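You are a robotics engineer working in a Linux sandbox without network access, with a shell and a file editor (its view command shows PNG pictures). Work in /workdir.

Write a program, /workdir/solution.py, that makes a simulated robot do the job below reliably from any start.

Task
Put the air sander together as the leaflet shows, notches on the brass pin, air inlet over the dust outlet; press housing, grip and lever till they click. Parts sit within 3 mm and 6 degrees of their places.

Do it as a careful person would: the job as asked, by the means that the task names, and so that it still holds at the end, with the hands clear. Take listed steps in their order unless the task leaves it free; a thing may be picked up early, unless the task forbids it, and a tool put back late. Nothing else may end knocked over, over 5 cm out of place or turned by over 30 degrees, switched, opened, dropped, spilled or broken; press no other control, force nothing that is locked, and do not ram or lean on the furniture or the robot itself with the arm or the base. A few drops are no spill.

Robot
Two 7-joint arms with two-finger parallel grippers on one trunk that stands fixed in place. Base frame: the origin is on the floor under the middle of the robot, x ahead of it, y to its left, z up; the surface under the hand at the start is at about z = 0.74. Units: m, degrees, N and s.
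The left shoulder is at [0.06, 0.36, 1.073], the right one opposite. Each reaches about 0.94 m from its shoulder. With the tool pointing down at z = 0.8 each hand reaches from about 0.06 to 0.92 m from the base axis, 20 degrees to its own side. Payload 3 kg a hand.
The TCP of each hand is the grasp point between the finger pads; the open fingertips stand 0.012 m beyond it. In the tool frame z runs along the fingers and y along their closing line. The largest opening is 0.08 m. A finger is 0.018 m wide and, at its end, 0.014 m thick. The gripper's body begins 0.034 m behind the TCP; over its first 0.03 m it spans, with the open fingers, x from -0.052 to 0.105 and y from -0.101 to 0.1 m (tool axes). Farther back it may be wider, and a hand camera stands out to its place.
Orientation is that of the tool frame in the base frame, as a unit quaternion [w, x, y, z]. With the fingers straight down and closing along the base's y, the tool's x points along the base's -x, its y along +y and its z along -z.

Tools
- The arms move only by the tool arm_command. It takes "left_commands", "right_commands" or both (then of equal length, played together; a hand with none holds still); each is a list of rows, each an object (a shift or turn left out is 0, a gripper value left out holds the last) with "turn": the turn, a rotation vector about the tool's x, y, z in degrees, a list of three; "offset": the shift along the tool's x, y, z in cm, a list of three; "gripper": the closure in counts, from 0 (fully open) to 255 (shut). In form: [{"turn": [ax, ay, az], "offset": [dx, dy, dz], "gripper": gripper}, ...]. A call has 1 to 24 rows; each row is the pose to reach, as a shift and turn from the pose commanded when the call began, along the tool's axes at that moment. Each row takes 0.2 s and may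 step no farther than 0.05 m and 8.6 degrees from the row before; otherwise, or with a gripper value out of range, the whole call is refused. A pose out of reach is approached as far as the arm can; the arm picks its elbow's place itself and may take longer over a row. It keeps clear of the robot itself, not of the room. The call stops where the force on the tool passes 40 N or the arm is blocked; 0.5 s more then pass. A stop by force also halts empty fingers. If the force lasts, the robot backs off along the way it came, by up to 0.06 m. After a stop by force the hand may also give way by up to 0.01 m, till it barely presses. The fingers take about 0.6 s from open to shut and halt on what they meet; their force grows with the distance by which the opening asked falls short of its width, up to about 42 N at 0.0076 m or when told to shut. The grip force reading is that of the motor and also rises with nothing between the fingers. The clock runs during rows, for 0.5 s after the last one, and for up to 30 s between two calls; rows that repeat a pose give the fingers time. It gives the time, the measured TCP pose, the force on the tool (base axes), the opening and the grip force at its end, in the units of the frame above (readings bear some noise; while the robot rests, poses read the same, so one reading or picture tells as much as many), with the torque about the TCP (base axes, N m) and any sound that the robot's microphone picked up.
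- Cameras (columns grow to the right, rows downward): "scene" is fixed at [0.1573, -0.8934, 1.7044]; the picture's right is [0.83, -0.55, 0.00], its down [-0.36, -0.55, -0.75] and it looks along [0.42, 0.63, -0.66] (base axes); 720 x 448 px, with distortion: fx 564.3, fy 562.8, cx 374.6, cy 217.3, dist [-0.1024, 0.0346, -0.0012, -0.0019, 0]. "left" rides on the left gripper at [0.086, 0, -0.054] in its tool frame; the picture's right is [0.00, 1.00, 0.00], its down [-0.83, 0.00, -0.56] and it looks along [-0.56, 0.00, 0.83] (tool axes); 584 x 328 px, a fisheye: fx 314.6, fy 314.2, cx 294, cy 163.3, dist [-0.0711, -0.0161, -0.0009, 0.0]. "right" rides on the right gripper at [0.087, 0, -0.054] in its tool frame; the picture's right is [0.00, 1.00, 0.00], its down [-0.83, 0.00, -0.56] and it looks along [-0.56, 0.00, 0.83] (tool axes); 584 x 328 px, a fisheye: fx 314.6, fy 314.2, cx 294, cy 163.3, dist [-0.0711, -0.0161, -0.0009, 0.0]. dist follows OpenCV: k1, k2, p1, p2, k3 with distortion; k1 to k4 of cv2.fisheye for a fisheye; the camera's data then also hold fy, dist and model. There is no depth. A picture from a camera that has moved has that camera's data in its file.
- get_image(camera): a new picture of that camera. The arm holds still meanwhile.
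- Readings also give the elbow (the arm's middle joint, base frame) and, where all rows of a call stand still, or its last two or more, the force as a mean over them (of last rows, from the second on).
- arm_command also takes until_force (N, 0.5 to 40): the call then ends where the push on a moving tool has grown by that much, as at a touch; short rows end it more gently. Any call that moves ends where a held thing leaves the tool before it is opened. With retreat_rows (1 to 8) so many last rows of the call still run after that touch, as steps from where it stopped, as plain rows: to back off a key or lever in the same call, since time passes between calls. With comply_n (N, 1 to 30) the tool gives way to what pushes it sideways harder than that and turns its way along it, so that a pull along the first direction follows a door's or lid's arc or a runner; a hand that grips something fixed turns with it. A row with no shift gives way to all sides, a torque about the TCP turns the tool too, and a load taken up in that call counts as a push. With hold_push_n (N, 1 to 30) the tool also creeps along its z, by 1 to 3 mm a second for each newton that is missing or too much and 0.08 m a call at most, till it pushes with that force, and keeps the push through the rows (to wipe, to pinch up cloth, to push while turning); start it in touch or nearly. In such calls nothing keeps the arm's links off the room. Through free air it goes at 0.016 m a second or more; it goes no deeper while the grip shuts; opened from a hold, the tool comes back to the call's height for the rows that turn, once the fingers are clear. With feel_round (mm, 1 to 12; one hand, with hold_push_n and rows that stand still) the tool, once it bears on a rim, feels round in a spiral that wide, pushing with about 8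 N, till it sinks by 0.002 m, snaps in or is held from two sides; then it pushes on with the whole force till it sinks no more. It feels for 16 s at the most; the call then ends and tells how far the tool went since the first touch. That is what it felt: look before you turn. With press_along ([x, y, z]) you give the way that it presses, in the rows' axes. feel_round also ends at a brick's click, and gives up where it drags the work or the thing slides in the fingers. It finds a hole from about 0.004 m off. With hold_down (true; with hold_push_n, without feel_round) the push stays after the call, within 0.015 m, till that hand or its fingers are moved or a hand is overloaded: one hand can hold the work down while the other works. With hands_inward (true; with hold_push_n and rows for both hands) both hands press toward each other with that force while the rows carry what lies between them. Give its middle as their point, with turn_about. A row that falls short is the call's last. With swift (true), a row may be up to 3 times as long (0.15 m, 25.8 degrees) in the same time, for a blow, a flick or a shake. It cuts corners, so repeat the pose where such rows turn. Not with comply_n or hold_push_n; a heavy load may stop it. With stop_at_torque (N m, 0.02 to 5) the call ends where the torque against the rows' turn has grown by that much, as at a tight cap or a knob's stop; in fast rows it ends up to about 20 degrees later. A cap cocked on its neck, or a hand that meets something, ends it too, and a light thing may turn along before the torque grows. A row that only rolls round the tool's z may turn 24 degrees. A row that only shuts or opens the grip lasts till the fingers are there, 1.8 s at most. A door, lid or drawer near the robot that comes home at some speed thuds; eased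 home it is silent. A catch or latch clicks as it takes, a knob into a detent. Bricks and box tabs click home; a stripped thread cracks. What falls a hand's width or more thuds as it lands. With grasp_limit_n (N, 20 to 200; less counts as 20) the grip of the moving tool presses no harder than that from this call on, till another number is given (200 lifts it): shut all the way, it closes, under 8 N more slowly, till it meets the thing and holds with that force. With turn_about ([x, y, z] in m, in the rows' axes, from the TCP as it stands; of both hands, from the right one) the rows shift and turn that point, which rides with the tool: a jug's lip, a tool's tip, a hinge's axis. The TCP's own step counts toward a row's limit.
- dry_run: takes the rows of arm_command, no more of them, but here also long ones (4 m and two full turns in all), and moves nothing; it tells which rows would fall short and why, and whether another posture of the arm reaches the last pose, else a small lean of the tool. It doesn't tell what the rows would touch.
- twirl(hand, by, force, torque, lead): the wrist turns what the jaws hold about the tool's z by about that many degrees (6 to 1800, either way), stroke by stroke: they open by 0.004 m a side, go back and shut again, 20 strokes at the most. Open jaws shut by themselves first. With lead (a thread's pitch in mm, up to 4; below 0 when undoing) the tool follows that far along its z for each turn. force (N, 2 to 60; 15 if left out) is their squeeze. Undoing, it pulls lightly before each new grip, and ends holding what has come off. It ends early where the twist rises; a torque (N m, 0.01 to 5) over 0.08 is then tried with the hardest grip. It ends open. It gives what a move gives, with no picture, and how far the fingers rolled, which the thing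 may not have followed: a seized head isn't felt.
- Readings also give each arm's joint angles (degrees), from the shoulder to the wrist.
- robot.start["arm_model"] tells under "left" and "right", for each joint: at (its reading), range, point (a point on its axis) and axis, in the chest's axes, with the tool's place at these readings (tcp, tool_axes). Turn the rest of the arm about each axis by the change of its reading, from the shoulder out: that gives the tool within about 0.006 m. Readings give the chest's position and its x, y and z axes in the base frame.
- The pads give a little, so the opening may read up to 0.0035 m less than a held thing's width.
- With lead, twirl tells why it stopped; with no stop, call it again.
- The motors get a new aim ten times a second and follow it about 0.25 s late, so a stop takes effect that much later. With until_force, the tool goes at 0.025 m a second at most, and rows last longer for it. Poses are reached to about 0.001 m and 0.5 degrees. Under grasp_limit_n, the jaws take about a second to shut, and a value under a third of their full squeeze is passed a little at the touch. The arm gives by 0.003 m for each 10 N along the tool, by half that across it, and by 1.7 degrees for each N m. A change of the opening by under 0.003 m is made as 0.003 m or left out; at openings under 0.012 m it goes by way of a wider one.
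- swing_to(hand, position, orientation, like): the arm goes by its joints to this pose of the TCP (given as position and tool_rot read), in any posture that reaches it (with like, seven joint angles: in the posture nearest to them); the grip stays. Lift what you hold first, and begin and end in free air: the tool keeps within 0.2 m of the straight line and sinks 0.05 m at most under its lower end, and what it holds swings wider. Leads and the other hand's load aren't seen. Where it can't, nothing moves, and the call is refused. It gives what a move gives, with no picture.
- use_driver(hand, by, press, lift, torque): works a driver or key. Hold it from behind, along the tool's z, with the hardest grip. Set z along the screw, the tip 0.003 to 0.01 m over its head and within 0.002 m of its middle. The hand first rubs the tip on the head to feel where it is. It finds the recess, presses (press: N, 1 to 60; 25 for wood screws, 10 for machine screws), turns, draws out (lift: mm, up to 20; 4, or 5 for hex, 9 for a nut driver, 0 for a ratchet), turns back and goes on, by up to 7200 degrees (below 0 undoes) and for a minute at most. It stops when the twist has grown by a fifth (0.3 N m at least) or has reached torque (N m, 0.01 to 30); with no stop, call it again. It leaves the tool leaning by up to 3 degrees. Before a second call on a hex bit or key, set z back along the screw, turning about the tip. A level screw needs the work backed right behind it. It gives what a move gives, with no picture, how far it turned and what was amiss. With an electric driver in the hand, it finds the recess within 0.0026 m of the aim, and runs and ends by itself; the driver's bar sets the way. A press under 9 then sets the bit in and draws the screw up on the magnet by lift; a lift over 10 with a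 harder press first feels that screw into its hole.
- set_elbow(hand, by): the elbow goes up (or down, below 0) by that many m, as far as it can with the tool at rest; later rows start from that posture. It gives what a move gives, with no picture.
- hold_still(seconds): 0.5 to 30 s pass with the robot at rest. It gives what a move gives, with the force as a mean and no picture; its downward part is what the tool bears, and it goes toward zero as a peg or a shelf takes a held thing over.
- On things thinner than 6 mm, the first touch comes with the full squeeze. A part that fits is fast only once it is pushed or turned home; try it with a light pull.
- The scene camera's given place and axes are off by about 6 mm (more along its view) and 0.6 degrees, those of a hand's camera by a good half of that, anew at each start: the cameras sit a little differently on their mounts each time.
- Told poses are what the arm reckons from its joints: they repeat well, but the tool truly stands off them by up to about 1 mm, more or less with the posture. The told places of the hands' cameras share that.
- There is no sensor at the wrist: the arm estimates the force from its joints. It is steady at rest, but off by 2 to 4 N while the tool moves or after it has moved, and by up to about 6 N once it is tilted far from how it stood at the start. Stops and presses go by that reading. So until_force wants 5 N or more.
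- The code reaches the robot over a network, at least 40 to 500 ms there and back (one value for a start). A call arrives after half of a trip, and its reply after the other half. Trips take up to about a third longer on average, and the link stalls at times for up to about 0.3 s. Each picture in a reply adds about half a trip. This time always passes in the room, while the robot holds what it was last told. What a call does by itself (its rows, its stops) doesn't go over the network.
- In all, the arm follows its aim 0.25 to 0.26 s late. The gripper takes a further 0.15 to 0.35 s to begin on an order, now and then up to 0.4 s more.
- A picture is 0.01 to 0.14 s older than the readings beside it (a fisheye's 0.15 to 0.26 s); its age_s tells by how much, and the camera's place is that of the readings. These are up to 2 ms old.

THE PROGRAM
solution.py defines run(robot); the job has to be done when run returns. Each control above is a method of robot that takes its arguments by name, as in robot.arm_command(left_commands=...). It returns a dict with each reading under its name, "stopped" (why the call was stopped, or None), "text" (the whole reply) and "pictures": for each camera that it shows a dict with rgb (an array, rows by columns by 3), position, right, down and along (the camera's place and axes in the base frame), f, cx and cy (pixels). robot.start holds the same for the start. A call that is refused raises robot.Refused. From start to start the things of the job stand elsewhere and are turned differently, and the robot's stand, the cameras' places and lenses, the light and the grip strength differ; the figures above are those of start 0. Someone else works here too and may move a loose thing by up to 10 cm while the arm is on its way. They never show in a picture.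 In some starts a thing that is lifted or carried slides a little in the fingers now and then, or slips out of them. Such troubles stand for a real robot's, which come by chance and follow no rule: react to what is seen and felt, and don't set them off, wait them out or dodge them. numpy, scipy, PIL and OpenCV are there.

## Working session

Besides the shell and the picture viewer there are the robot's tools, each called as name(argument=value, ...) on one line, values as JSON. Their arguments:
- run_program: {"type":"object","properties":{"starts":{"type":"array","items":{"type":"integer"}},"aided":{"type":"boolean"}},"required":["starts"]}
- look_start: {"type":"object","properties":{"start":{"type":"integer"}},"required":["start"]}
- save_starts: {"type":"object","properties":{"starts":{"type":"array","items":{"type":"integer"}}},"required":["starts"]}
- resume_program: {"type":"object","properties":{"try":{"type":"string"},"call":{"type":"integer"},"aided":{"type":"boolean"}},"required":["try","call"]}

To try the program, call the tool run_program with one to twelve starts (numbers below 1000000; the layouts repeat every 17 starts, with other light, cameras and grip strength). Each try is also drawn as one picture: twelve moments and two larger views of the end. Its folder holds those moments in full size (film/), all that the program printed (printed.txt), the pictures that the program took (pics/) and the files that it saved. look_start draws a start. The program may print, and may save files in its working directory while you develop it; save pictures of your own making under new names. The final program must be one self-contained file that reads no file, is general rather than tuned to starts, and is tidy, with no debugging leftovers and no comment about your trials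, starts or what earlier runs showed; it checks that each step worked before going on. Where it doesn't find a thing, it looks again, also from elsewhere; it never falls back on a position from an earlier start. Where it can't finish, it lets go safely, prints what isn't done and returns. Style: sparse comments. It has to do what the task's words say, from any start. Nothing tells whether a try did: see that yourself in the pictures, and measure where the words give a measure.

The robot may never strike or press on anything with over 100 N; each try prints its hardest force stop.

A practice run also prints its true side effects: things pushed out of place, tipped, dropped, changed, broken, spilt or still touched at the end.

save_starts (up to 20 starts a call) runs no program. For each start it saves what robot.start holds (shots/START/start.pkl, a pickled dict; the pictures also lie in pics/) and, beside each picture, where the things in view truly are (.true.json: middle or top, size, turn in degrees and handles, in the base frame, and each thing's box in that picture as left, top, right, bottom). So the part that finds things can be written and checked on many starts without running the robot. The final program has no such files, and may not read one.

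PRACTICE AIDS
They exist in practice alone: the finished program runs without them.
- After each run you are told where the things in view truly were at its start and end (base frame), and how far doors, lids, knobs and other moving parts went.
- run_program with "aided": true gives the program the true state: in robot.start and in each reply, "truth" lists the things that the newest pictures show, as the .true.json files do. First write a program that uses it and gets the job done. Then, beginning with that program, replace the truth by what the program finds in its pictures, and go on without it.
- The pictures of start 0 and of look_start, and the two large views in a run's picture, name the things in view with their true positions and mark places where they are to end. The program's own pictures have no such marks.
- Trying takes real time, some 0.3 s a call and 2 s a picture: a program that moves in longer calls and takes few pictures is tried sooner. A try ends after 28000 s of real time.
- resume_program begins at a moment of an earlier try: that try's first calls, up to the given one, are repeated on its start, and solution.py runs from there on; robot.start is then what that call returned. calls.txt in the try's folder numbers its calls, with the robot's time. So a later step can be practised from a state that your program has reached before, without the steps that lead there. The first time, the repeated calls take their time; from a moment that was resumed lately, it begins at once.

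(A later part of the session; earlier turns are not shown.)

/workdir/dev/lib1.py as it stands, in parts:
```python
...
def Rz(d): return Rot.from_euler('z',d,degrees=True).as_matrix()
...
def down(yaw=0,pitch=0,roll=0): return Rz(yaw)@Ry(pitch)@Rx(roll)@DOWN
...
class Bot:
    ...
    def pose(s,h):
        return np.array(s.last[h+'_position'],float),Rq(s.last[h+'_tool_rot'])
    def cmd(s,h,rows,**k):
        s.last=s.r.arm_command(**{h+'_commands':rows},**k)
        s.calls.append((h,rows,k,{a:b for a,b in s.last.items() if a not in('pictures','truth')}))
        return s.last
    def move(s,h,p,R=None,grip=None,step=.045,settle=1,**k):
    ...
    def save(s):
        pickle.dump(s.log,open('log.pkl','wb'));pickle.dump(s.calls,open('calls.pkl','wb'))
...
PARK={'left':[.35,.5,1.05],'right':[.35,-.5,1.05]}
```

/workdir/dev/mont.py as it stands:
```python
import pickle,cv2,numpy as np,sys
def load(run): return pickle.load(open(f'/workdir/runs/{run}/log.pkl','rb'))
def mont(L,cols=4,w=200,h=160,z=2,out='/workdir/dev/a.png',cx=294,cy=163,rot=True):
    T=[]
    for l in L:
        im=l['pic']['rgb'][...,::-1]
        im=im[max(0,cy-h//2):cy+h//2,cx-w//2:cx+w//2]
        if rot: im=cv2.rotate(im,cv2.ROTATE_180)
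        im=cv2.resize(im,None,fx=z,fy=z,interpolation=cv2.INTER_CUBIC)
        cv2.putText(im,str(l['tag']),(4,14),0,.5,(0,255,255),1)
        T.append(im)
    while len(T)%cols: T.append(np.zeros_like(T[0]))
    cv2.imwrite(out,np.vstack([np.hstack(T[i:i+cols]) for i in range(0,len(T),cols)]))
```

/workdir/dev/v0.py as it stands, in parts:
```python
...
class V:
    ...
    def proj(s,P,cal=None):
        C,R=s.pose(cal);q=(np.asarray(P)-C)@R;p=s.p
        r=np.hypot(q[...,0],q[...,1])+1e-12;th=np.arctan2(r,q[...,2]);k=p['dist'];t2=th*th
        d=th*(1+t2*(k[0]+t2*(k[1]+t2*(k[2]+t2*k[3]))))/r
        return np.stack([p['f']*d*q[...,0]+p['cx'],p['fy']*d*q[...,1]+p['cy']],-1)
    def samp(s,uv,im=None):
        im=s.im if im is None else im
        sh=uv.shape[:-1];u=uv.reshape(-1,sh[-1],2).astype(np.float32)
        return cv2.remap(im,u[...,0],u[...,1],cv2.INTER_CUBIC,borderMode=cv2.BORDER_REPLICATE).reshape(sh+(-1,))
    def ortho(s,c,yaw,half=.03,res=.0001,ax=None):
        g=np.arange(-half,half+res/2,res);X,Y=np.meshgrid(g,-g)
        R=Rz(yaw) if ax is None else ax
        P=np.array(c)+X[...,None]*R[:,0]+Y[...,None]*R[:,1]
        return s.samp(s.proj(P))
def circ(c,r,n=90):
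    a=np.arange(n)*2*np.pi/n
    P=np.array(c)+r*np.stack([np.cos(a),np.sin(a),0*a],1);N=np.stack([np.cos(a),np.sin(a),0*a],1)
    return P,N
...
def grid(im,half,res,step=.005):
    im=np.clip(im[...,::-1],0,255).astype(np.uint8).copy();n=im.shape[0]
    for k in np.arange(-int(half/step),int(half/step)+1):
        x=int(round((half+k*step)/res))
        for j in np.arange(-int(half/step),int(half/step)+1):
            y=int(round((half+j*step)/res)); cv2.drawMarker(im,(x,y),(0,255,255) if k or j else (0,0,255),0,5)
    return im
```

View /workdir/dev/a.png

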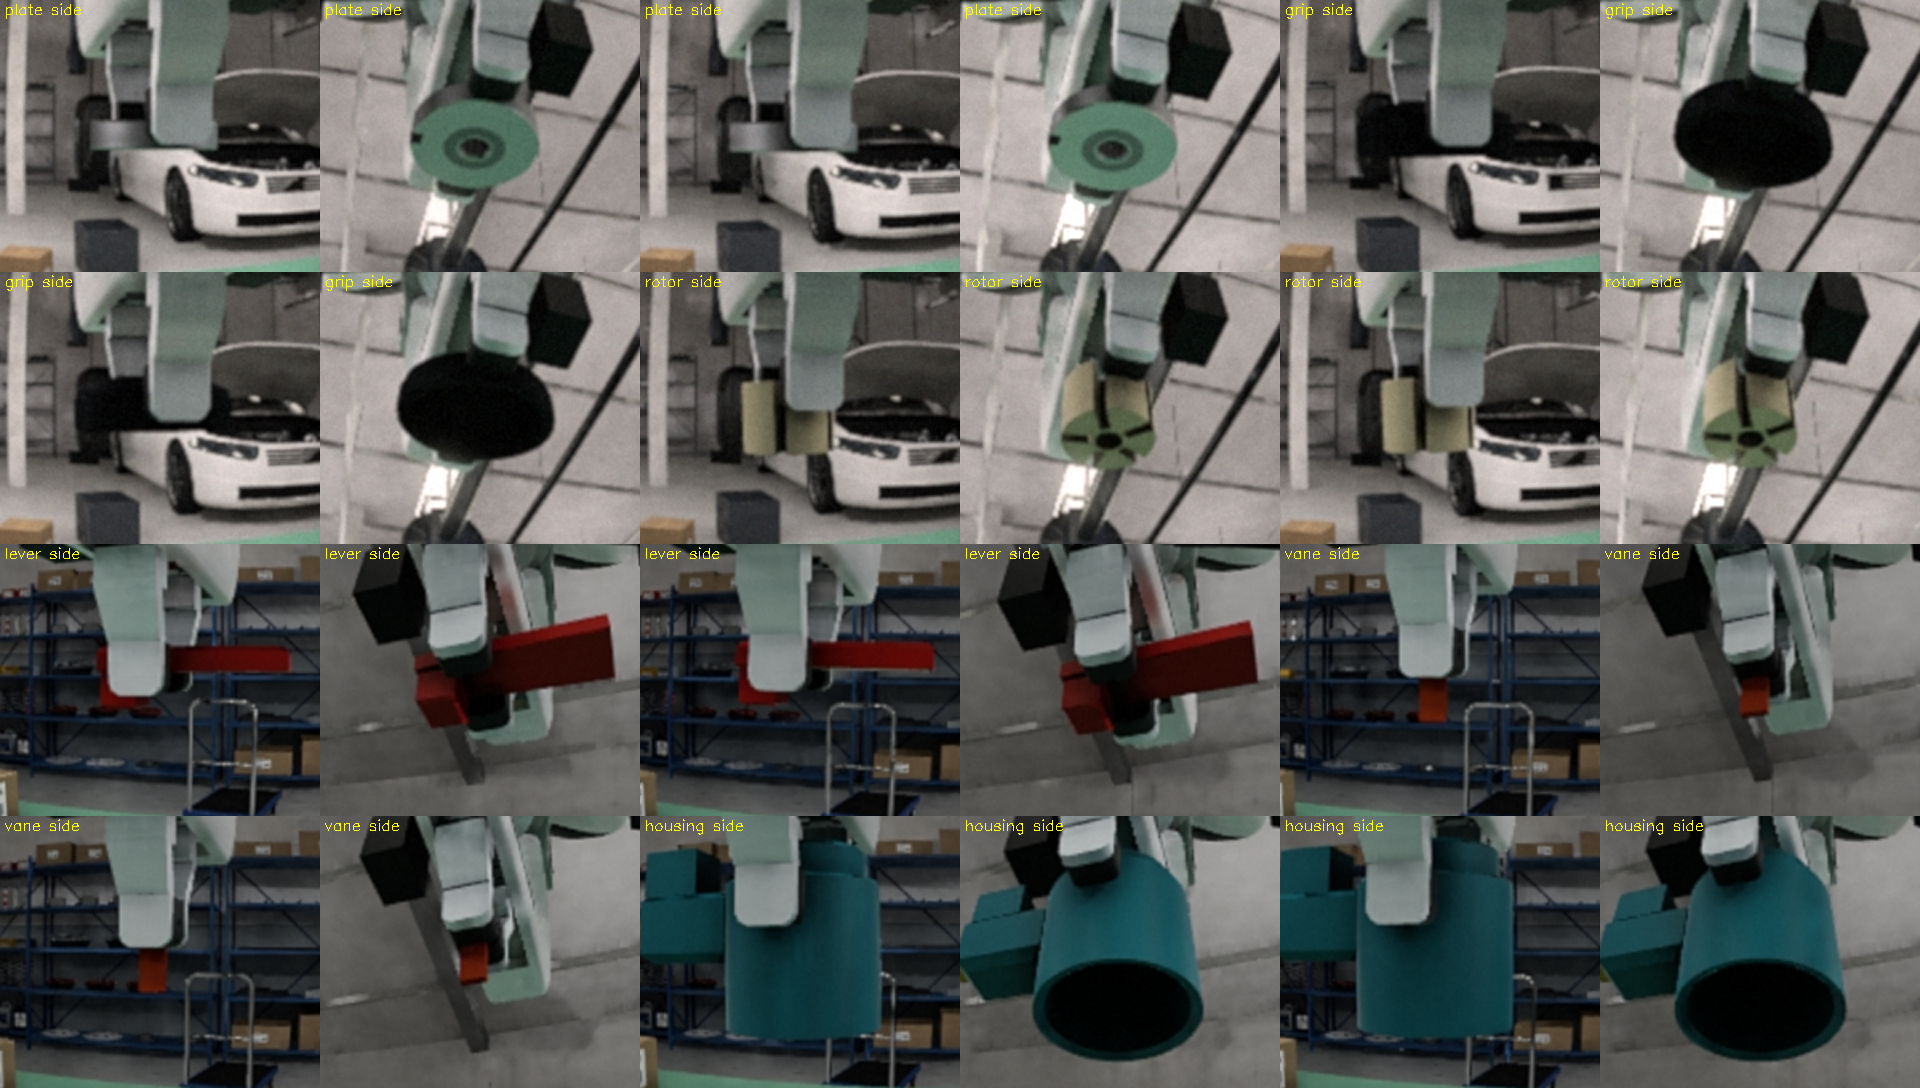

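View /workdir/dev/b.png

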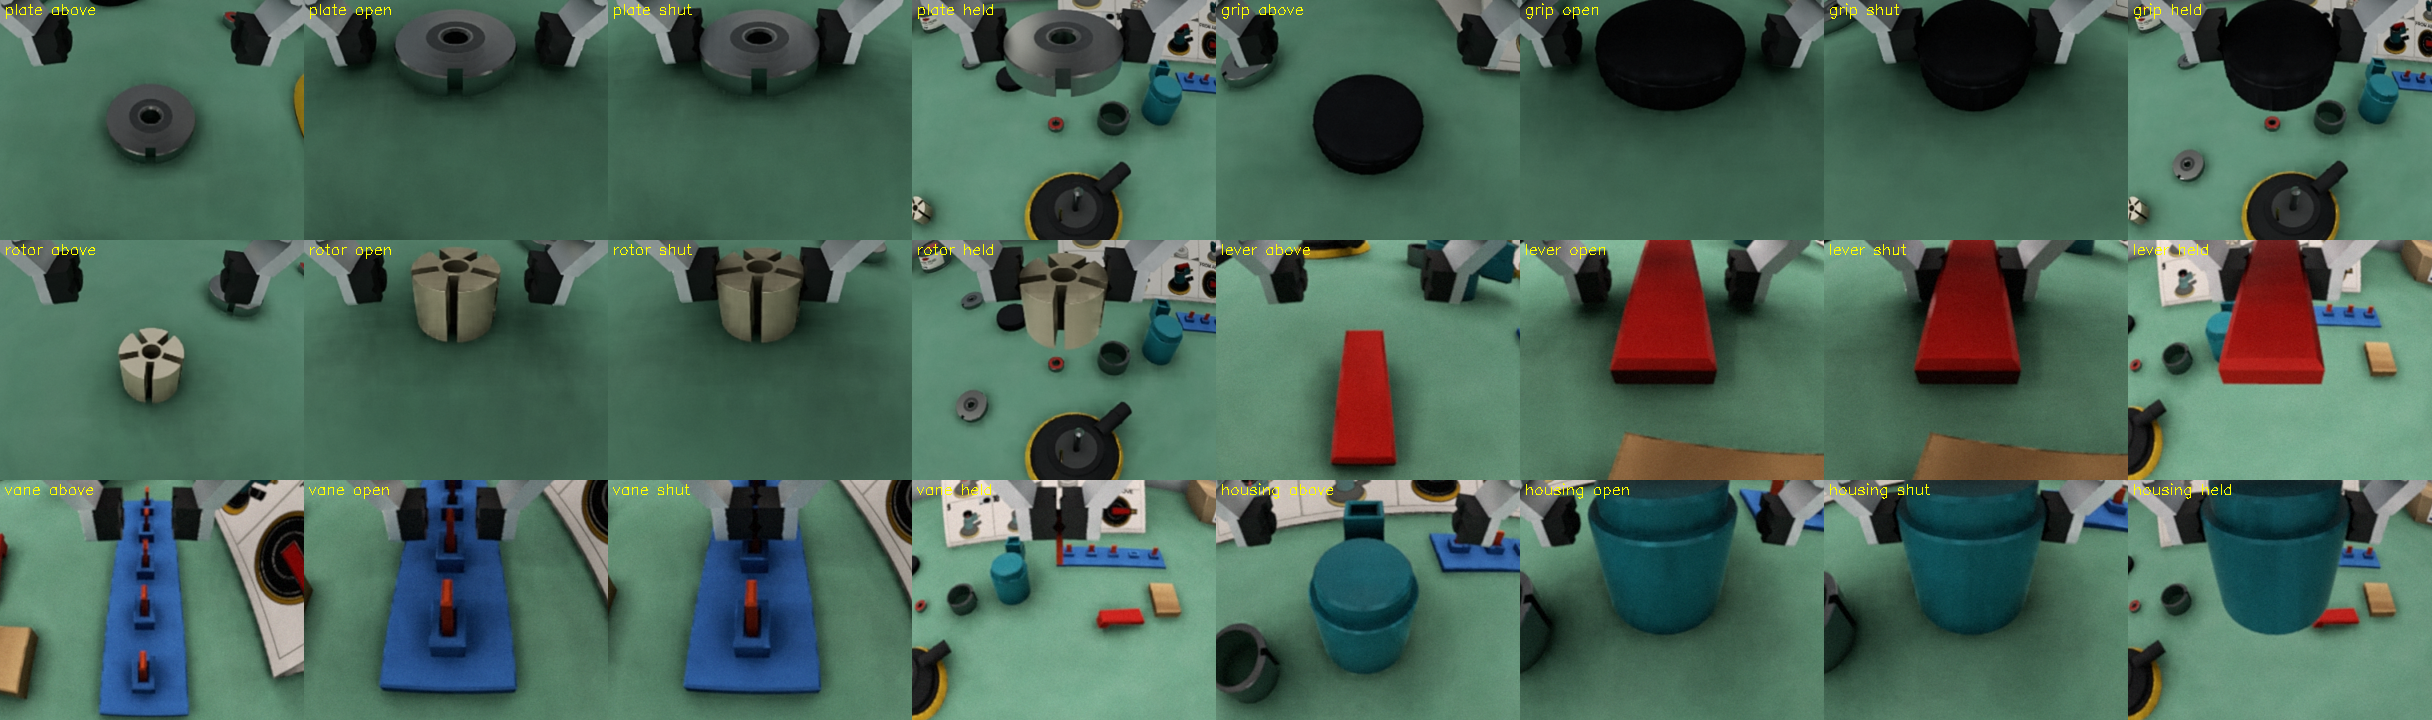

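```bash
cd /workdir/dev; cat > g3.py <<'E'
from v0 import *
L=load('006_start3');Vs=[V(l) for l in L]
for v,l in zip(Vs,L): v.cal=np.load(f'cal_005_start3_{l["cam"]}.npy')[:6]
def vert(yaw): return np.stack([Rz(yaw)[:,0],[0,0,1.],Rz(yaw)[:,1]],1)
def o(i,d,half,ax,n=260,g=.5):
    h='left' if L[i]['cam']=='right' else 'right'
    c=np.array(L[i]['state'][h+'_position'])+d
    return grid(255*(Vs[i].ortho(c,0,half,half/n,ax).clip(0)/255)**g,half,half/n)
T=[np.hstack([o(28,[-.015,.011,-.005],.04,vert(0)),o(29,[-.015,0,-.003],.04,np.eye(3)),o(29,[.01,0,-.016],.02,np.eye(3))]),
np.hstack([o(44,[.02,0,-.015],.05,vert(0)),o(45,[0,0,-.048],.035,np.eye(3)),o(36,[0,0.002,-.015],.02,vert(0))]),
np.hstack([o(12,[0,0,-.005],.035,vert(-15)),o(13,[0,0,-.016],.035,np.eye(3),g=.3),o(4,[0,-.035,.01],.035,vert(0))])]
cv2.imwrite('a.png',np.vstack(T))
E
python3 g3.py
```

```text
(no output)
```

View /workdir/dev/a.png

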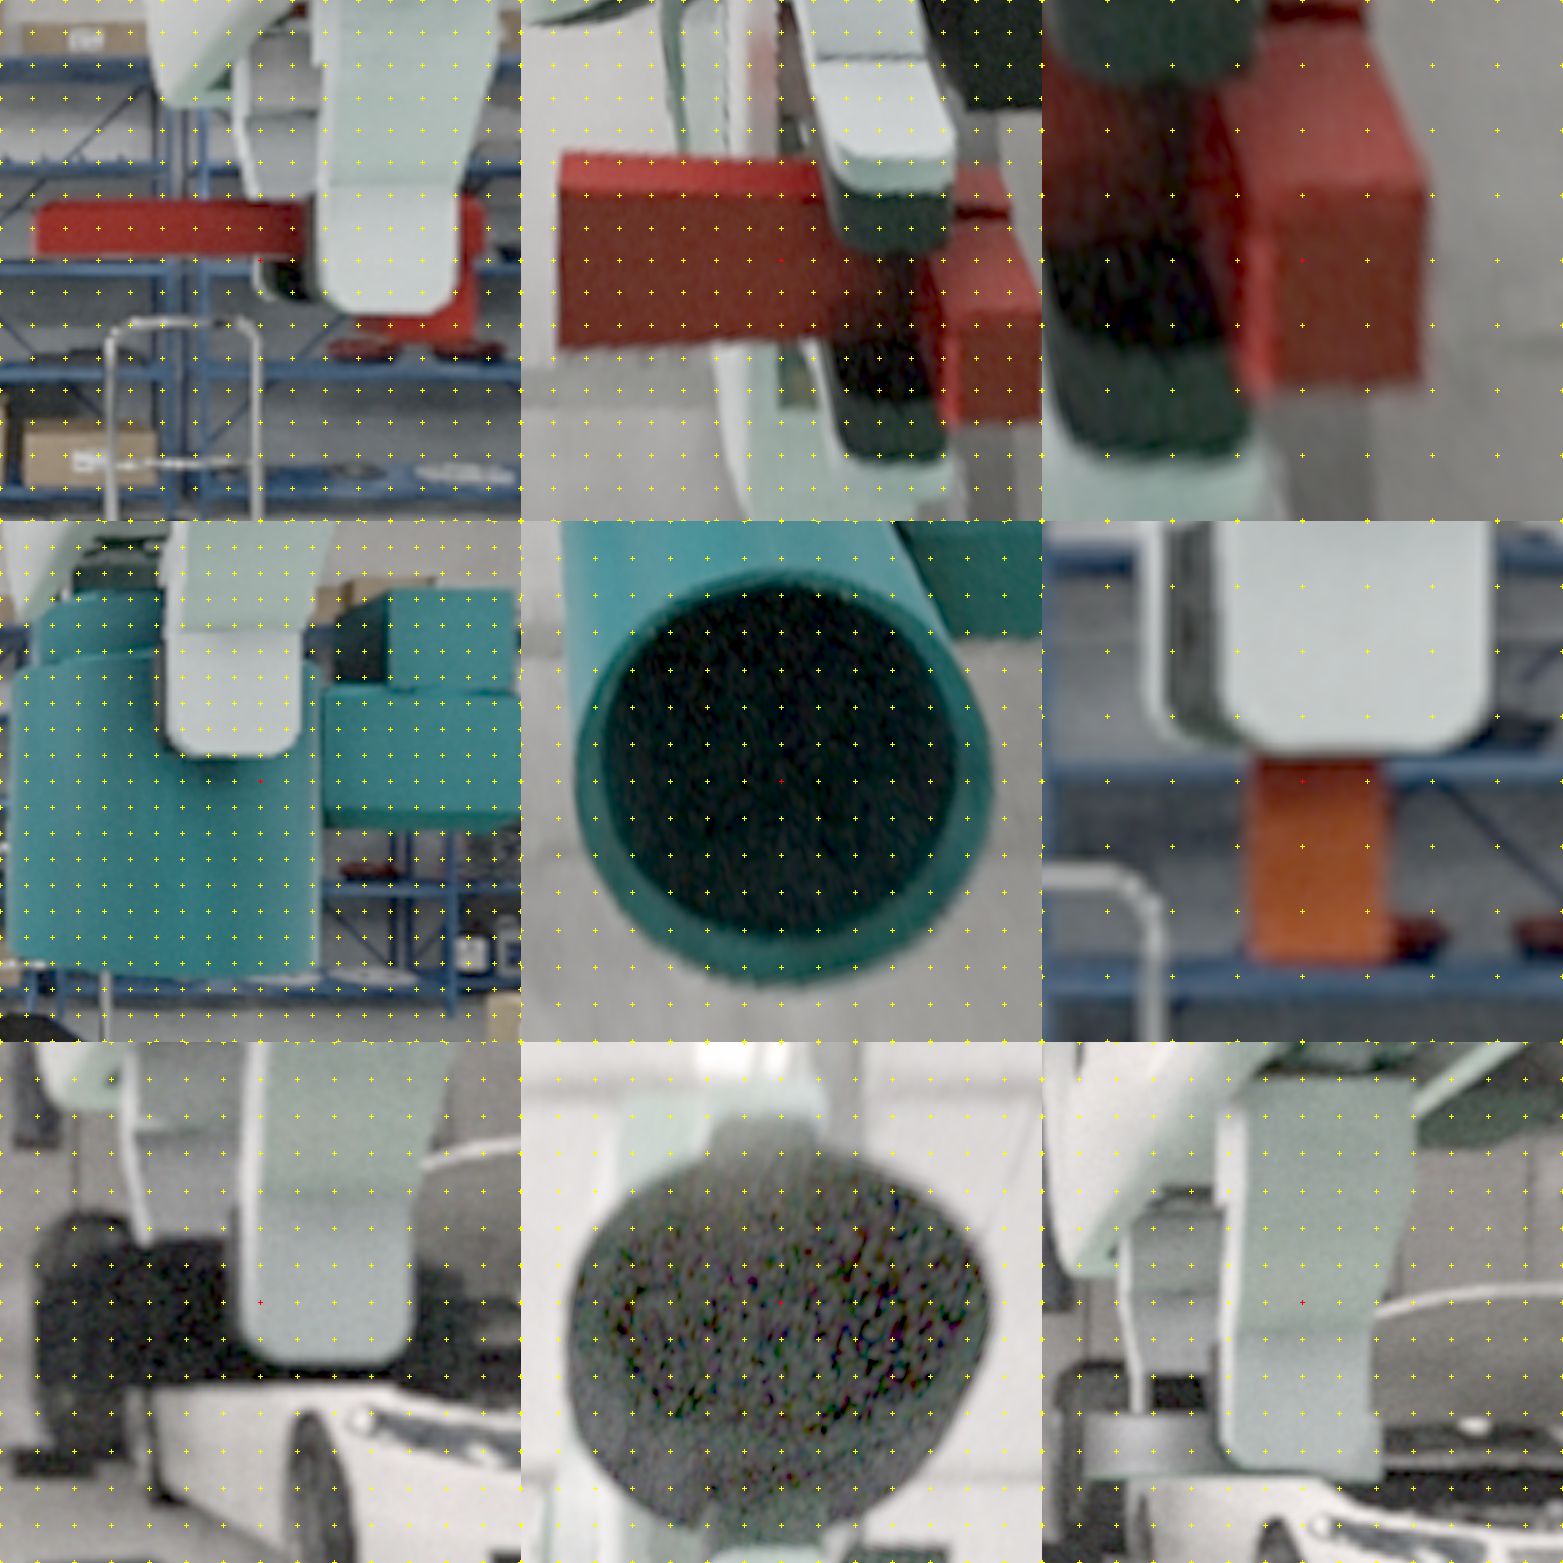

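```bash
cd /workdir/dev; cat > ex5.py <<'E'
def run(robot):
    b=Bot(robot); h='right'
    np.set_printoptions(suppress=True,linewidth=200)
    b.move('left',PARK['left'],down())
    P=np.array([.6,-.03,.92]); R=down(30)
    b.move(h,P,R)
    b.cmd(h,[{}]*5)
    rng=np.random.default_rng(0)
    cur=[np.zeros(3)]
    p0=b.pose(h)[0]; print('first',(p0-P)*1000)
    def path(pts,**k):
        rows=[{'offset':[float(a) for a in R.T@(np.array(q)-cur[0])*.1]} for q in pts]
        o=b.cmd(h,rows,**k); cur[0]=np.array(pts[-1],float)
        return (np.array(o[h+'_position'])-P)*1000-cur[0]
    def rep(name,E): E=np.array(E); print(name,'mean',E.mean(0).round(2),'std',E.std(0).round(2),'\n',E.round(1).T)
    for amp in (1,3,10):
        rep(f'jump{amp}',[path([rng.normal(size=3)*amp]) for i in range(10)])
    rep('jump3+hold',[path([rng.normal(size=3)*3]*8) for i in range(10)])
    E=[]
    for i in range(10):
        q=np.r_[rng.normal(size=2),0]; path([q+[0,0,8]]); E.append(path([q+[0,0,z] for z in (6,4,2,0)]))
    rep('descend8',E)
    path([[0,0,20]])
    rep('steps2',[path([[0,0,z]]) for z in range(18,-2,-2)])
    path([[0,0,20]])
    rep('steps slow',[path([[0,0,z+1.5],[0,0,z+1],[0,0,z+.5],[0,0,z]]) for z in range(18,-2,-2)])
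    E=[]
    for i in range(10):
        q=np.r_[rng.normal(size=2),0]; E.append(path([q+a*np.array([np.cos(k*1.57),np.sin(k*1.57),0]) for k,a in enumerate((3,2.6,2.2,1.8,1.5,1.2,1,.8,.6,.4,.2,0))]))
    rep('spiral',E)
    path([[0,0,0]])
    rep('ramp y',[path([[0,y,0]]) for y in np.arange(.2,4.1,.2)])
    rep('ramp y back',[path([[0,y,0]]) for y in np.arange(3.8,-.1,-.2)])
    E=[]
    for i in range(6):
        q=np.r_[rng.normal(size=2),0]; path([q+[0,0,8]]); E.append(path([q+[0,0,z] for z in (6,4,2,0)],until_force=6))
    rep('descend8 until',E)
    E=[]
    for i in range(6):
        q=np.r_[rng.normal(size=2)*3,0]; path([q]); o=robot.hold_still(seconds=3); E.append((np.array(o[h+'_position'])-P)*1000-cur[0])
    rep('hold_still',E)
    print(o['text'])
    b.save()
E
cat lib1.py ex5.py > ../solution.py
```

```text
(no output)
```

run_program(starts=[3,20])

```text
start 3: the program ran to its end; ended at 211 s after 160 calls; force stops 0; side effects: none; picture: runs/007_start3/film.png
truly, at the start (base frame, m): sander base middle [0.507, 0.096, 0.788], turned -49.0 degrees; end plate middle [0.799, 0.305, 0.745], turned -41.0 degrees; end plate middle [0.566, 0.25, 0.745], turned -25.0 degrees; motor cylinder middle [0.646, 0.044, 0.753], turned 97.0 degrees; slotted rotor middle [0.485, 0.319, 0.753], turned 104.0 degrees; rotor vane middle [0.751, -0.129, 0.759], turned -89.0 degrees; rotor vane middle [0.751, -0.169, 0.759], turned -89.0 degrees; rotor vane middle [0.751, -0.209, 0.759], turned -89.0 degrees; rotor vane middle [0.752, -0.249, 0.759], turned -89.0 degrees; rotor vane middle [0.752, -0.289, 0.759], turned -89.0 degrees; ball bearing middle [0.639, 0.131, 0.744], turned 48.0 degrees; sander housing middle [0.7, -0.041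, 0.774], turned -4.0 degrees; palm grip middle [0.741, 0.211, 0.749], turned -156.0 degrees; throttle lever middle [0.614, -0.205, 0.746], turned 101.0 degrees; lever rest middle [0.65, -0.285, 0.747], turned -90.0 degrees; vane stand middle [0.751, -0.209, 0.747], turned -89.0 degrees
truly, at the end (base frame, m): sander base middle [0.507, 0.096, 0.788], turned -49.0 degrees; end plate middle [0.799, 0.305, 0.745], turned -41.0 degrees; end plate middle [0.566, 0.25, 0.745], turned -25.0 degrees; motor cylinder middle [0.646, 0.044, 0.753], turned 97.0 degrees; slotted rotor middle [0.485, 0.319, 0.753], turned 104.0 degrees; rotor vane middle [0.751, -0.129, 0.759], turned -89.0 degrees; rotor vane middle [0.751, -0.169, 0.759], turned -89.0 degrees; rotor vane middle [0.751, -0.209, 0.759], turned -89.0 degrees; rotor vane middle [0.752, -0.249, 0.759], turned -89.0 degrees; rotor vane middle [0.752, -0.289, 0.759], turned -89.0 degrees; ball bearing middle [0.639, 0.131, 0.744], turned 48.0 degrees; sander housing middle [0.7, -0.041, 0.774], turned -4.0 degrees; palm grip middle [0.741, 0.211, 0.749], turned -156.0 degrees; throttle lever middle [0.614, -0.205, 0.746], turned 101.0 degrees; vane stand middle [0.751, -0.209, 0.747], turned -89.0 degrees; lever rest middle [0.65, -0.285, 0.747], turned -90.0 degrees
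  -0.3  0.  -0.2]]
steps2 mean [ 0.17  0.05 -0.17] std [0.09 0.1  0.21] 
 [[ 0.2  0.   0.1  0.1  0.3  0.2  0.1  0.2  0.2  0.3]
 [ 0.1  0.2 -0.1  0.   0.   0.1  0.1  0.2  0.  -0.1]
 [-0.3 -0.4 -0.1  0.4 -0.2 -0.1 -0.2 -0.2 -0.3 -0.3]]
steps slow mean [ 0.1  -0.14  0.04] std [0.13 0.14 0.36] 
 [[ 0.2  0.   0.1  0.1 -0.1 -0.1  0.2  0.3  0.1  0.2]
 [ 0.   0.  -0.2 -0.2  0.  -0.2  0.  -0.1 -0.3 -0.4]
 [-0.7 -0.4  0.5  0.3  0.4  0.3  0.1  0.1  0.  -0.2]]
spiral mean [-0.07  0.03 -0.05] std [0.32 0.25 0.17] 
 [[-0.4  0.4  0.1 -0.4  0.5 -0.4 -0.2  0.1 -0.3 -0.1]
 [-0.   0.   0.7 -0.4 -0.1  0.  -0.1  0.2  0.  -0. ]
 [ 0.1 -0.1  0.  -0.3 -0.3 -0.1 -0.2  0.2  0.1  0.1]]
ramp y mean [ 0.11 -0.03 -0.03] std [0.05 0.36 0.11] 
 [[ 0.   0.1  0.2  0.2  0.2  0.2  0.1  0.1  0.1  0.1  0.1  0.1  0.1  0.1  0.   0.1  0.1  0.1  0.1  0.1]
 [-0.7  0.3  0.1 -0.1 -0.3 -0.5  0.2 -0.1 -0.3 -0.5  0.3  0.1 -0.1 -0.3  0.6  0.3  0.1 -0.  -0.3  0.7]
 [ 0.  -0.2 -0.2 -0.2 -0.2 -0.2  0.   0.   0.   0.   0.1  0.1  0.1  0.1  0.   0.   0.   0.   0.   0. ]]
ramp y back mean [-0.12  0.1  -0.27] std [0.1  0.37 0.11] 
 [[ 0.1  0.1 -0.1 -0.1 -0.1 -0.1 -0.1 -0.1 -0.2 -0.2 -0.3 -0.2 -0.3 -0.1 -0.2 -0.2 -0.2  0.  -0.1 -0.1]
 [ 0.8 -0.   0.7 -0.3  0.   0.1  0.4  0.6 -0.2  0.   0.2  0.4  0.6 -0.4 -0.2  0.   0.2 -0.5 -0.3 -0.1]
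 [ 0.  -0.1 -0.2 -0.4 -0.3 -0.3 -0.3 -0.3 -0.4 -0.4 -0.4 -0.4 -0.4 -0.2 -0.2 -0.2 -0.2 -0.2 -0.2 -0.2]]
descend8 until mean [-0.15 -0.1  -0.25] std [0.26 0.25 0.26] 
 [[ 0.4 -0.3 -0.4 -0.3 -0.1 -0.2]
 [ 0.1 -0.1 -0.7  0.1 -0.  -0. ]
 [ 0.1 -0.5 -0.4  0.  -0.6 -0.1]]
hold_still mean [ 0.05 -0.13 -0.  ] std [0.21 0.32 0.12] 
 [[ 0.5 -0.  -0.1 -0.1  0.2 -0.1]
 [-0.4  0.2 -0.4 -0.2  0.4 -0.4]
 [ 0.  -0.2  0.   0.   0.2  0. ]]
clock: 210.7
left_position: [0.3503, 0.4999, 1.0501]
left_tool_rot: [0.0, 0.0, 1.0, 0.0]
left_force: [-0.3, 1.6, -0.4]
left_mean force: [-0.42, 1.73, -0.31]
left_ft_torque: [-0.16, -0.1, 0.07]
left_opening: 0.08
left_finger_force: 0.1
left_joint angles: [-10.8, -41.8, -14.4, 158.7, -10.7, 62.6, -16.6]
left_elbow: [-0.0919, 0.352, 1.362]
right_position: [0.6017, -0.031, 0.92]
right_tool_rot: [0.0, -0.257, 0.966, -0.002]
right_force: [-1.8, -3.1, 0.9]
right_mean force: [-1.71, -3.13, 0.93]
right_ft_torque: [0.54, -0.07, 0.06]
right_opening: 0.08
right_finger_force: 0.1
right_joint angles: [19.0, 25.3, 13.3, 107.7, -7.9, 47.8, 6.5]
right_elbow: [0.25, -0.274, 1.3239]
chest position: [-0.0001, 0.0, 1.073]
chest axes: [[1.0, 0.0, 0.0], [0.0, 1.0, 0.0], [0.0, 0.0, 1.0]]

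start 20: the program ran to its end; ended at 200 s after 160 calls; force stops 0; side effects: none; picture: runs/007_start20/film.png
truly, at the start (base frame, m): sander base middle [0.507, 0.096, 0.788], turned -49.0 degrees; end plate middle [0.799, 0.306, 0.745], turned -41.0 degrees; end plate middle [0.565, 0.25, 0.745], turned -25.0 degrees; motor cylinder middle [0.646, 0.044, 0.753], turned 97.0 degrees; slotted rotor middle [0.485, 0.319, 0.753], turned 104.0 degrees; rotor vane middle [0.751, -0.129, 0.759], turned -89.0 degrees; rotor vane middle [0.751, -0.169, 0.759], turned -89.0 degrees; rotor vane middle [0.751, -0.209, 0.759], turned -89.0 degrees; rotor vane middle [0.752, -0.249, 0.759], turned -89.0 degrees; rotor vane middle [0.752, -0.289, 0.759], turned -89.0 degrees; ball bearing middle [0.639, 0.131, 0.744], turned 48.0 degrees; sander housing middle [0.7, -0.04, 0.774], turned -4.0 degrees; palm grip middle [0.741, 0.212, 0.749], turned -156.0 degrees; throttle lever middle [0.614, -0.204, 0.746], turned 101.0 degrees; lever rest middle [0.65, -0.285, 0.747], turned -90.0 degrees; vane stand middle [0.751, -0.209, 0.747], turned -89.0 degrees
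truly, at the end (base frame, m): sander base middle [0.507, 0.096, 0.788], turned -49.0 degrees; end plate middle [0.799, 0.306, 0.745], turned -41.0 degrees; end plate middle [0.565, 0.25, 0.745], turned -25.0 degrees; motor cylinder middle [0.646, 0.044, 0.753], turned 97.0 degrees; slotted rotor middle [0.485, 0.319, 0.753], turned 104.0 degrees; rotor vane middle [0.751, -0.129, 0.759], turned -89.0 degrees; rotor vane middle [0.751, -0.169, 0.759], turned -89.0 degrees; rotor vane middle [0.751, -0.209, 0.759], turned -89.0 degrees; rotor vane middle [0.752, -0.249, 0.759], turned -89.0 degrees; rotor vane middle [0.752, -0.289, 0.759], turned -89.0 degrees; ball bearing middle [0.639, 0.131, 0.744], turned 48.0 degrees; sander housing middle [0.7, -0.04, 0.774], turned -4.0 degrees; palm grip middle [0.741, 0.212, 0.749], turned -156.0 degrees; throttle lever middle [0.614, -0.204, 0.746], turned 101.0 degrees; vane stand middle [0.751, -0.209, 0.747], turned -89.0 degrees; lever rest middle [0.65, -0.285, 0.747], turned -90.0 degrees
 -0.1 -0.5 -0.2 -0.3]]
steps2 mean [ 0.3  -0.27 -0.52] std [0.08 0.11 0.27] 
 [[ 0.4  0.3  0.3  0.2  0.3  0.4  0.2  0.2  0.3  0.4]
 [-0.2 -0.2 -0.2 -0.3 -0.1 -0.3 -0.2 -0.3 -0.5 -0.4]
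 [ 0.2 -0.3 -0.6 -0.5 -0.6 -0.6 -0.6 -0.8 -0.6 -0.8]]
steps slow mean [ 0.51 -0.52 -0.32] std [0.21 0.29 0.37] 
 [[ 0.2  0.4  0.3  0.3  0.6  0.5  0.6  0.5  0.8  0.9]
 [-0.6 -0.6 -0.6 -0.7 -0.6 -0.7 -0.7 -0.8  0.   0.1]
 [-0.8 -0.8  0.2  0.  -0.2 -0.3 -0.4 -0.6 -0.6  0.3]]
spiral mean [ 0.37 -0.2  -0.39] std [0.25 0.3  0.3 ] 
 [[ 0.6  0.6  0.1  0.4  0.8  0.4  0.   0.5  0.1  0.2]
 [-0.5 -0.1  0.2 -0.3  0.1 -0.7 -0.1 -0.5  0.2 -0.3]
 [-0.7 -0.4  0.2  0.  -0.4 -0.7 -0.5 -0.6 -0.7 -0.1]]
ramp y mean [ 0.28 -0.13  0.  ] std [0.25 0.41 0.11] 
 [[-0.2 -0.2  0.1  0.2  0.1  0.2  0.6  0.7  0.7  0.7  0.1  0.3  0.3  0.2  0.3  0.3  0.3  0.3  0.3  0.3]
 [-0.7 -0.8 -0.1 -0.3 -0.5 -0.7  0.1 -0.1 -0.3 -0.5  0.8  0.4  0.2  0.  -0.2 -0.4  0.5  0.2 -0.  -0.2]
 [-0.1 -0.1  0.1  0.2  0.2  0.2 -0.1 -0.1  0.   0.   0.1  0.   0.   0.   0.1  0.  -0.1 -0.1 -0.1 -0.1]]
ramp y back mean [0.18 0.17 0.02] std [0.31 0.35 0.09] 
 [[ 0.3  0.3  0.3  0.3  0.3 -0.1 -0.1 -0.1 -0.2 -0.2 -0.3 -0.4  0.5  0.5  0.5  0.5  0.5  0.5  0.5 -0.1]
 [-0.   0.2  0.4  0.6  0.8 -0.1  0.2  0.4  0.6  0.8  0.   0.2 -0.2  0.1  0.3 -0.4 -0.2  0.   0.2 -0.5]
 [-0.1 -0.1 -0.1 -0.1 -0.1  0.1  0.1  0.1  0.1  0.1  0.   0.  -0.1  0.   0.   0.1  0.1  0.1  0.1  0.1]]
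descend8 until mean [ 0.35 -0.4  -0.4 ] std [0.25 0.25 0.22] 
 [[ 0.1  0.4  0.2  0.4  0.2  0.8]
 [-0.4 -0.2 -0.4 -0.7 -0.7 -0. ]
 [-0.8 -0.5 -0.1 -0.3 -0.3 -0.4]]
hold_still mean [ 0.34 -0.27 -0.48] std [0.22 0.19 0.2 ] 
 [[ 0.2  0.8  0.2  0.4  0.1  0.4]
 [-0.6 -0.2 -0.4 -0.2 -0.2  0. ]
 [-0.4 -0.7 -0.7 -0.6 -0.2 -0.3]]
clock: 199.9
left_position: [0.3497, 0.4995, 1.0499]
left_tool_rot: [0.0, 0.0, 1.0, 0.0]
left_force: [-0.2, -0.6, -1.0]
left_mean force: [-0.29, -0.69, -1.0]
left_ft_torque: [0.08, 0.02, -0.01]
left_opening: 0.08
left_finger_force: 0.0
left_joint angles: [-11.8, -41.8, -13.4, 158.8, -10.0, 62.5, -17.2]
left_elbow: [-0.091, 0.3478, 1.362]
right_position: [0.6022, -0.0306, 0.9197]
right_tool_rot: [0.0, -0.259, 0.966, 0.0]
right_force: [0.3, 0.1, -1.2]
right_mean force: [0.35, 0.04, -1.14]
right_ft_torque: [-0.17, -0.1, -0.03]
right_opening: 0.08
right_finger_force: 0.0
right_joint angles: [19.2, 25.4, 13.1, 107.6, -7.5, 47.8, 6.1]
right_elbow: [0.25, -0.2738, 1.324]
chest position: [0.0, 0.0002, 1.073]
chest axes: [[1.0, 0.0, 0.0], [0.0, 1.0, 0.0], [0.0, 0.0, 1.0]]
```

save_starts(starts=[17,18,19,20,21,22,23,24,25,26,27,28,29,30,31,32,33])

```text
shots/17: start.pkl, pics/000_scene.true.json, pics/000_right.true.json, pics/000_left.true.json
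shots/18: start.pkl, pics/000_scene.true.json, pics/000_right.true.json, pics/000_left.true.json
shots/19: start.pkl, pics/000_scene.true.json, pics/000_right.true.json, pics/000_left.true.json
shots/20: start.pkl, pics/000_scene.true.json, pics/000_right.true.json, pics/000_left.true.json
shots/21: start.pkl, pics/000_scene.true.json, pics/000_right.true.json, pics/000_left.true.json
shots/22: start.pkl, pics/000_scene.true.json, pics/000_right.true.json, pics/000_left.true.json
shots/23: start.pkl, pics/000_scene.true.json, pics/000_right.true.json, pics/000_left.true.json
shots/24: start.pkl, pics/000_scene.true.json, pics/000_right.true.json, pics/000_left.true.json
shots/25: start.pkl, pics/000_scene.true.json, pics/000_right.true.json, pics/000_left.true.json
shots/26: start.pkl, pics/000_scene.true.json, pics/000_right.true.json, pics/000_left.true.json
shots/27: start.pkl, pics/000_scene.true.json, pics/000_right.true.json, pics/000_left.true.json
shots/28: start.pkl, pics/000_scene.true.json, pics/000_right.true.json, pics/000_left.true.json
shots/29: start.pkl, pics/000_scene.true.json, pics/000_right.true.json, pics/000_left.true.json
shots/30: start.pkl, pics/000_scene.true.json, pics/000_right.true.json, pics/000_left.true.json
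shots/31: start.pkl, pics/000_scene.true.json, pics/000_right.true.json, pics/000_left.true.json
shots/32: start.pkl, pics/000_scene.true.json, pics/000_right.true.json, pics/000_left.true.json
shots/33: start.pkl, pics/000_scene.true.json, pics/000_right.true.json, pics/000_left.true.json
```

```bash
cd /workdir/dev; cat > col.py <<'E'
from v0 import *
import json
np.set_printoptions(suppress=True,linewidth=200)
S={}
for s in range(34):
    st=pickle.load(open(f'../shots/{s}/start.pkl','rb'))
    for h in('left','right'):
        v=V(dict(pic=st['pictures'][h],cam=h,state=st));im=v.im
        T=json.load(open(f'../shots/{s}/pics/000_{h}.true.json'))['things']
        sm=cv2.blur(im,(5,5))[10:230,100:480].reshape(-1,3)
        g=sm[(sm[:,1]>1.2*sm[:,0])&(sm[:,1]>.95*sm[:,2])&(sm[:,1]>50)]
        tab=np.median(g,0);S.setdefault('table',[]).append(tab)
        k=np.array([90,145,110])/tab
        for t in T:
            c=np.array(t['centre']);top=t['foot_top_z'][1];R=Rz(t['yaw']);n=t['name']
            pts={'end plate':circ([0,0,.005],.017,16)[0],'motor cylinder':circ([0,0,.013],.01,16)[0],'slotted rotor':circ([0,0,.013],.012,16)[0],'ball bearing':circ([0,0,.005],.0085,16)[0],'palm grip':circ([0,0,.008],.015,16)[0],'sander housing':circ([-.028,0,.03],.015,16)[0],'throttle lever':circ([0,0,.008],.004,16)[0],'vane stand':circ([0,0,-.002],.018,16)[0],'lever rest':circ([0,0,.007],.012,16)[0],'sander base':circ([-.0115,0,-.043],.059,16)[0],'leaflet':np.array([[x,.09,-.122] for x in np.linspace(-.19,.19,16)])*[1,-1,1],'rotor vane':np.array([[0,0,.008]]*2)}.get(n)
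            if pts is None: continue
            uv=v.proj(c+pts@R.T)
            if uv[:,0].min()<80 or uv[:,0].max()>500 or uv[:,1].min()<3 or uv[:,1].max()>235: continue
            px=v.samp(uv[None])[0]*k
            if n=='sander base': px=px[np.argsort(px[:,2]-px[:,0])[:5]]
            S.setdefault(n,[]).append(np.median(px,0))
for n,a in S.items():
    a=np.array(a);ch=a/a.sum(1,keepdims=True)
    print(f'{n:16s}',len(a),'min',a.min(0).round(),'med',np.median(a,0).round(),'max',a.max(0).round(),'chroma',ch.min(0).round(2),ch.max(0).round(2))
E
python3 col.py
```

```text
table            68 min [57. 89. 73.] med [ 84. 129. 104.] max [122. 180. 143.] chroma [0.25 0.39 0.3 ] [0.29 0.42 0.36]
end plate        48 min [59. 70. 65.] med [85. 95. 88.] max [168. 184. 184.] chroma [0.28 0.34 0.31] [0.34 0.38 0.35]
motor cylinder   30 min [4. 8. 6.] med [ 9. 21. 15.] max [16. 36. 24.] chroma [0.18 0.43 0.3 ] [0.23 0.51 0.37]
slotted rotor    33 min [137. 150. 117.] med [188. 195. 161.] max [238. 239. 195.] chroma [0.32 0.35 0.29] [0.36 0.38 0.31]
ball bearing     33 min [65. 40. 33.] med [97. 54. 46.] max [138. 134. 103.] chroma [0.29 0.2  0.16] [0.65 0.4  0.31]
palm grip        25 min [13. 15. 15.] med [19. 21. 22.] max [24. 27. 26.] chroma [0.29 0.33 0.33] [0.33 0.35 0.37]
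sander base      28 min [129. 109.  15.] med [159. 135.  28.] max [179. 156.  40.] chroma [0.47 0.41 0.06] [0.52 0.43 0.11]
rotor vane       171 min [39.  5. -2.] med [84. 68. 81.] max [146. 151. 160.] chroma [ 0.14  0.07 -0.02] [0.94 0.4  0.53]
throttle lever   32 min [160.  26.  18.] med [180.  32.  25.] max [199.  55.  43.] chroma [0.62 0.12 0.08] [0.8  0.21 0.16]
lever rest       35 min [127.  98.  55.] med [158. 129.  76.] max [168. 136.  82.] chroma [0.42 0.35 0.2 ] [0.45 0.37 0.22]
vane stand       34 min [ 34.  83. 126.] med [ 40.  89. 147.] max [ 48.  96. 156.] chroma [0.13 0.32 0.5 ] [0.18 0.33 0.55]
sander housing   20 min [ 30. 111. 114.] med [ 33. 115. 119.] max [ 38. 119. 123.] chroma [0.12 0.42 0.43] [0.14 0.44 0.45]
leaflet          1 min [170. 173. 152.] med [170. 173. 152.] max [170. 173. 152.] chroma [0.34 0.35 0.31] [0.34 0.35 0.31]
```

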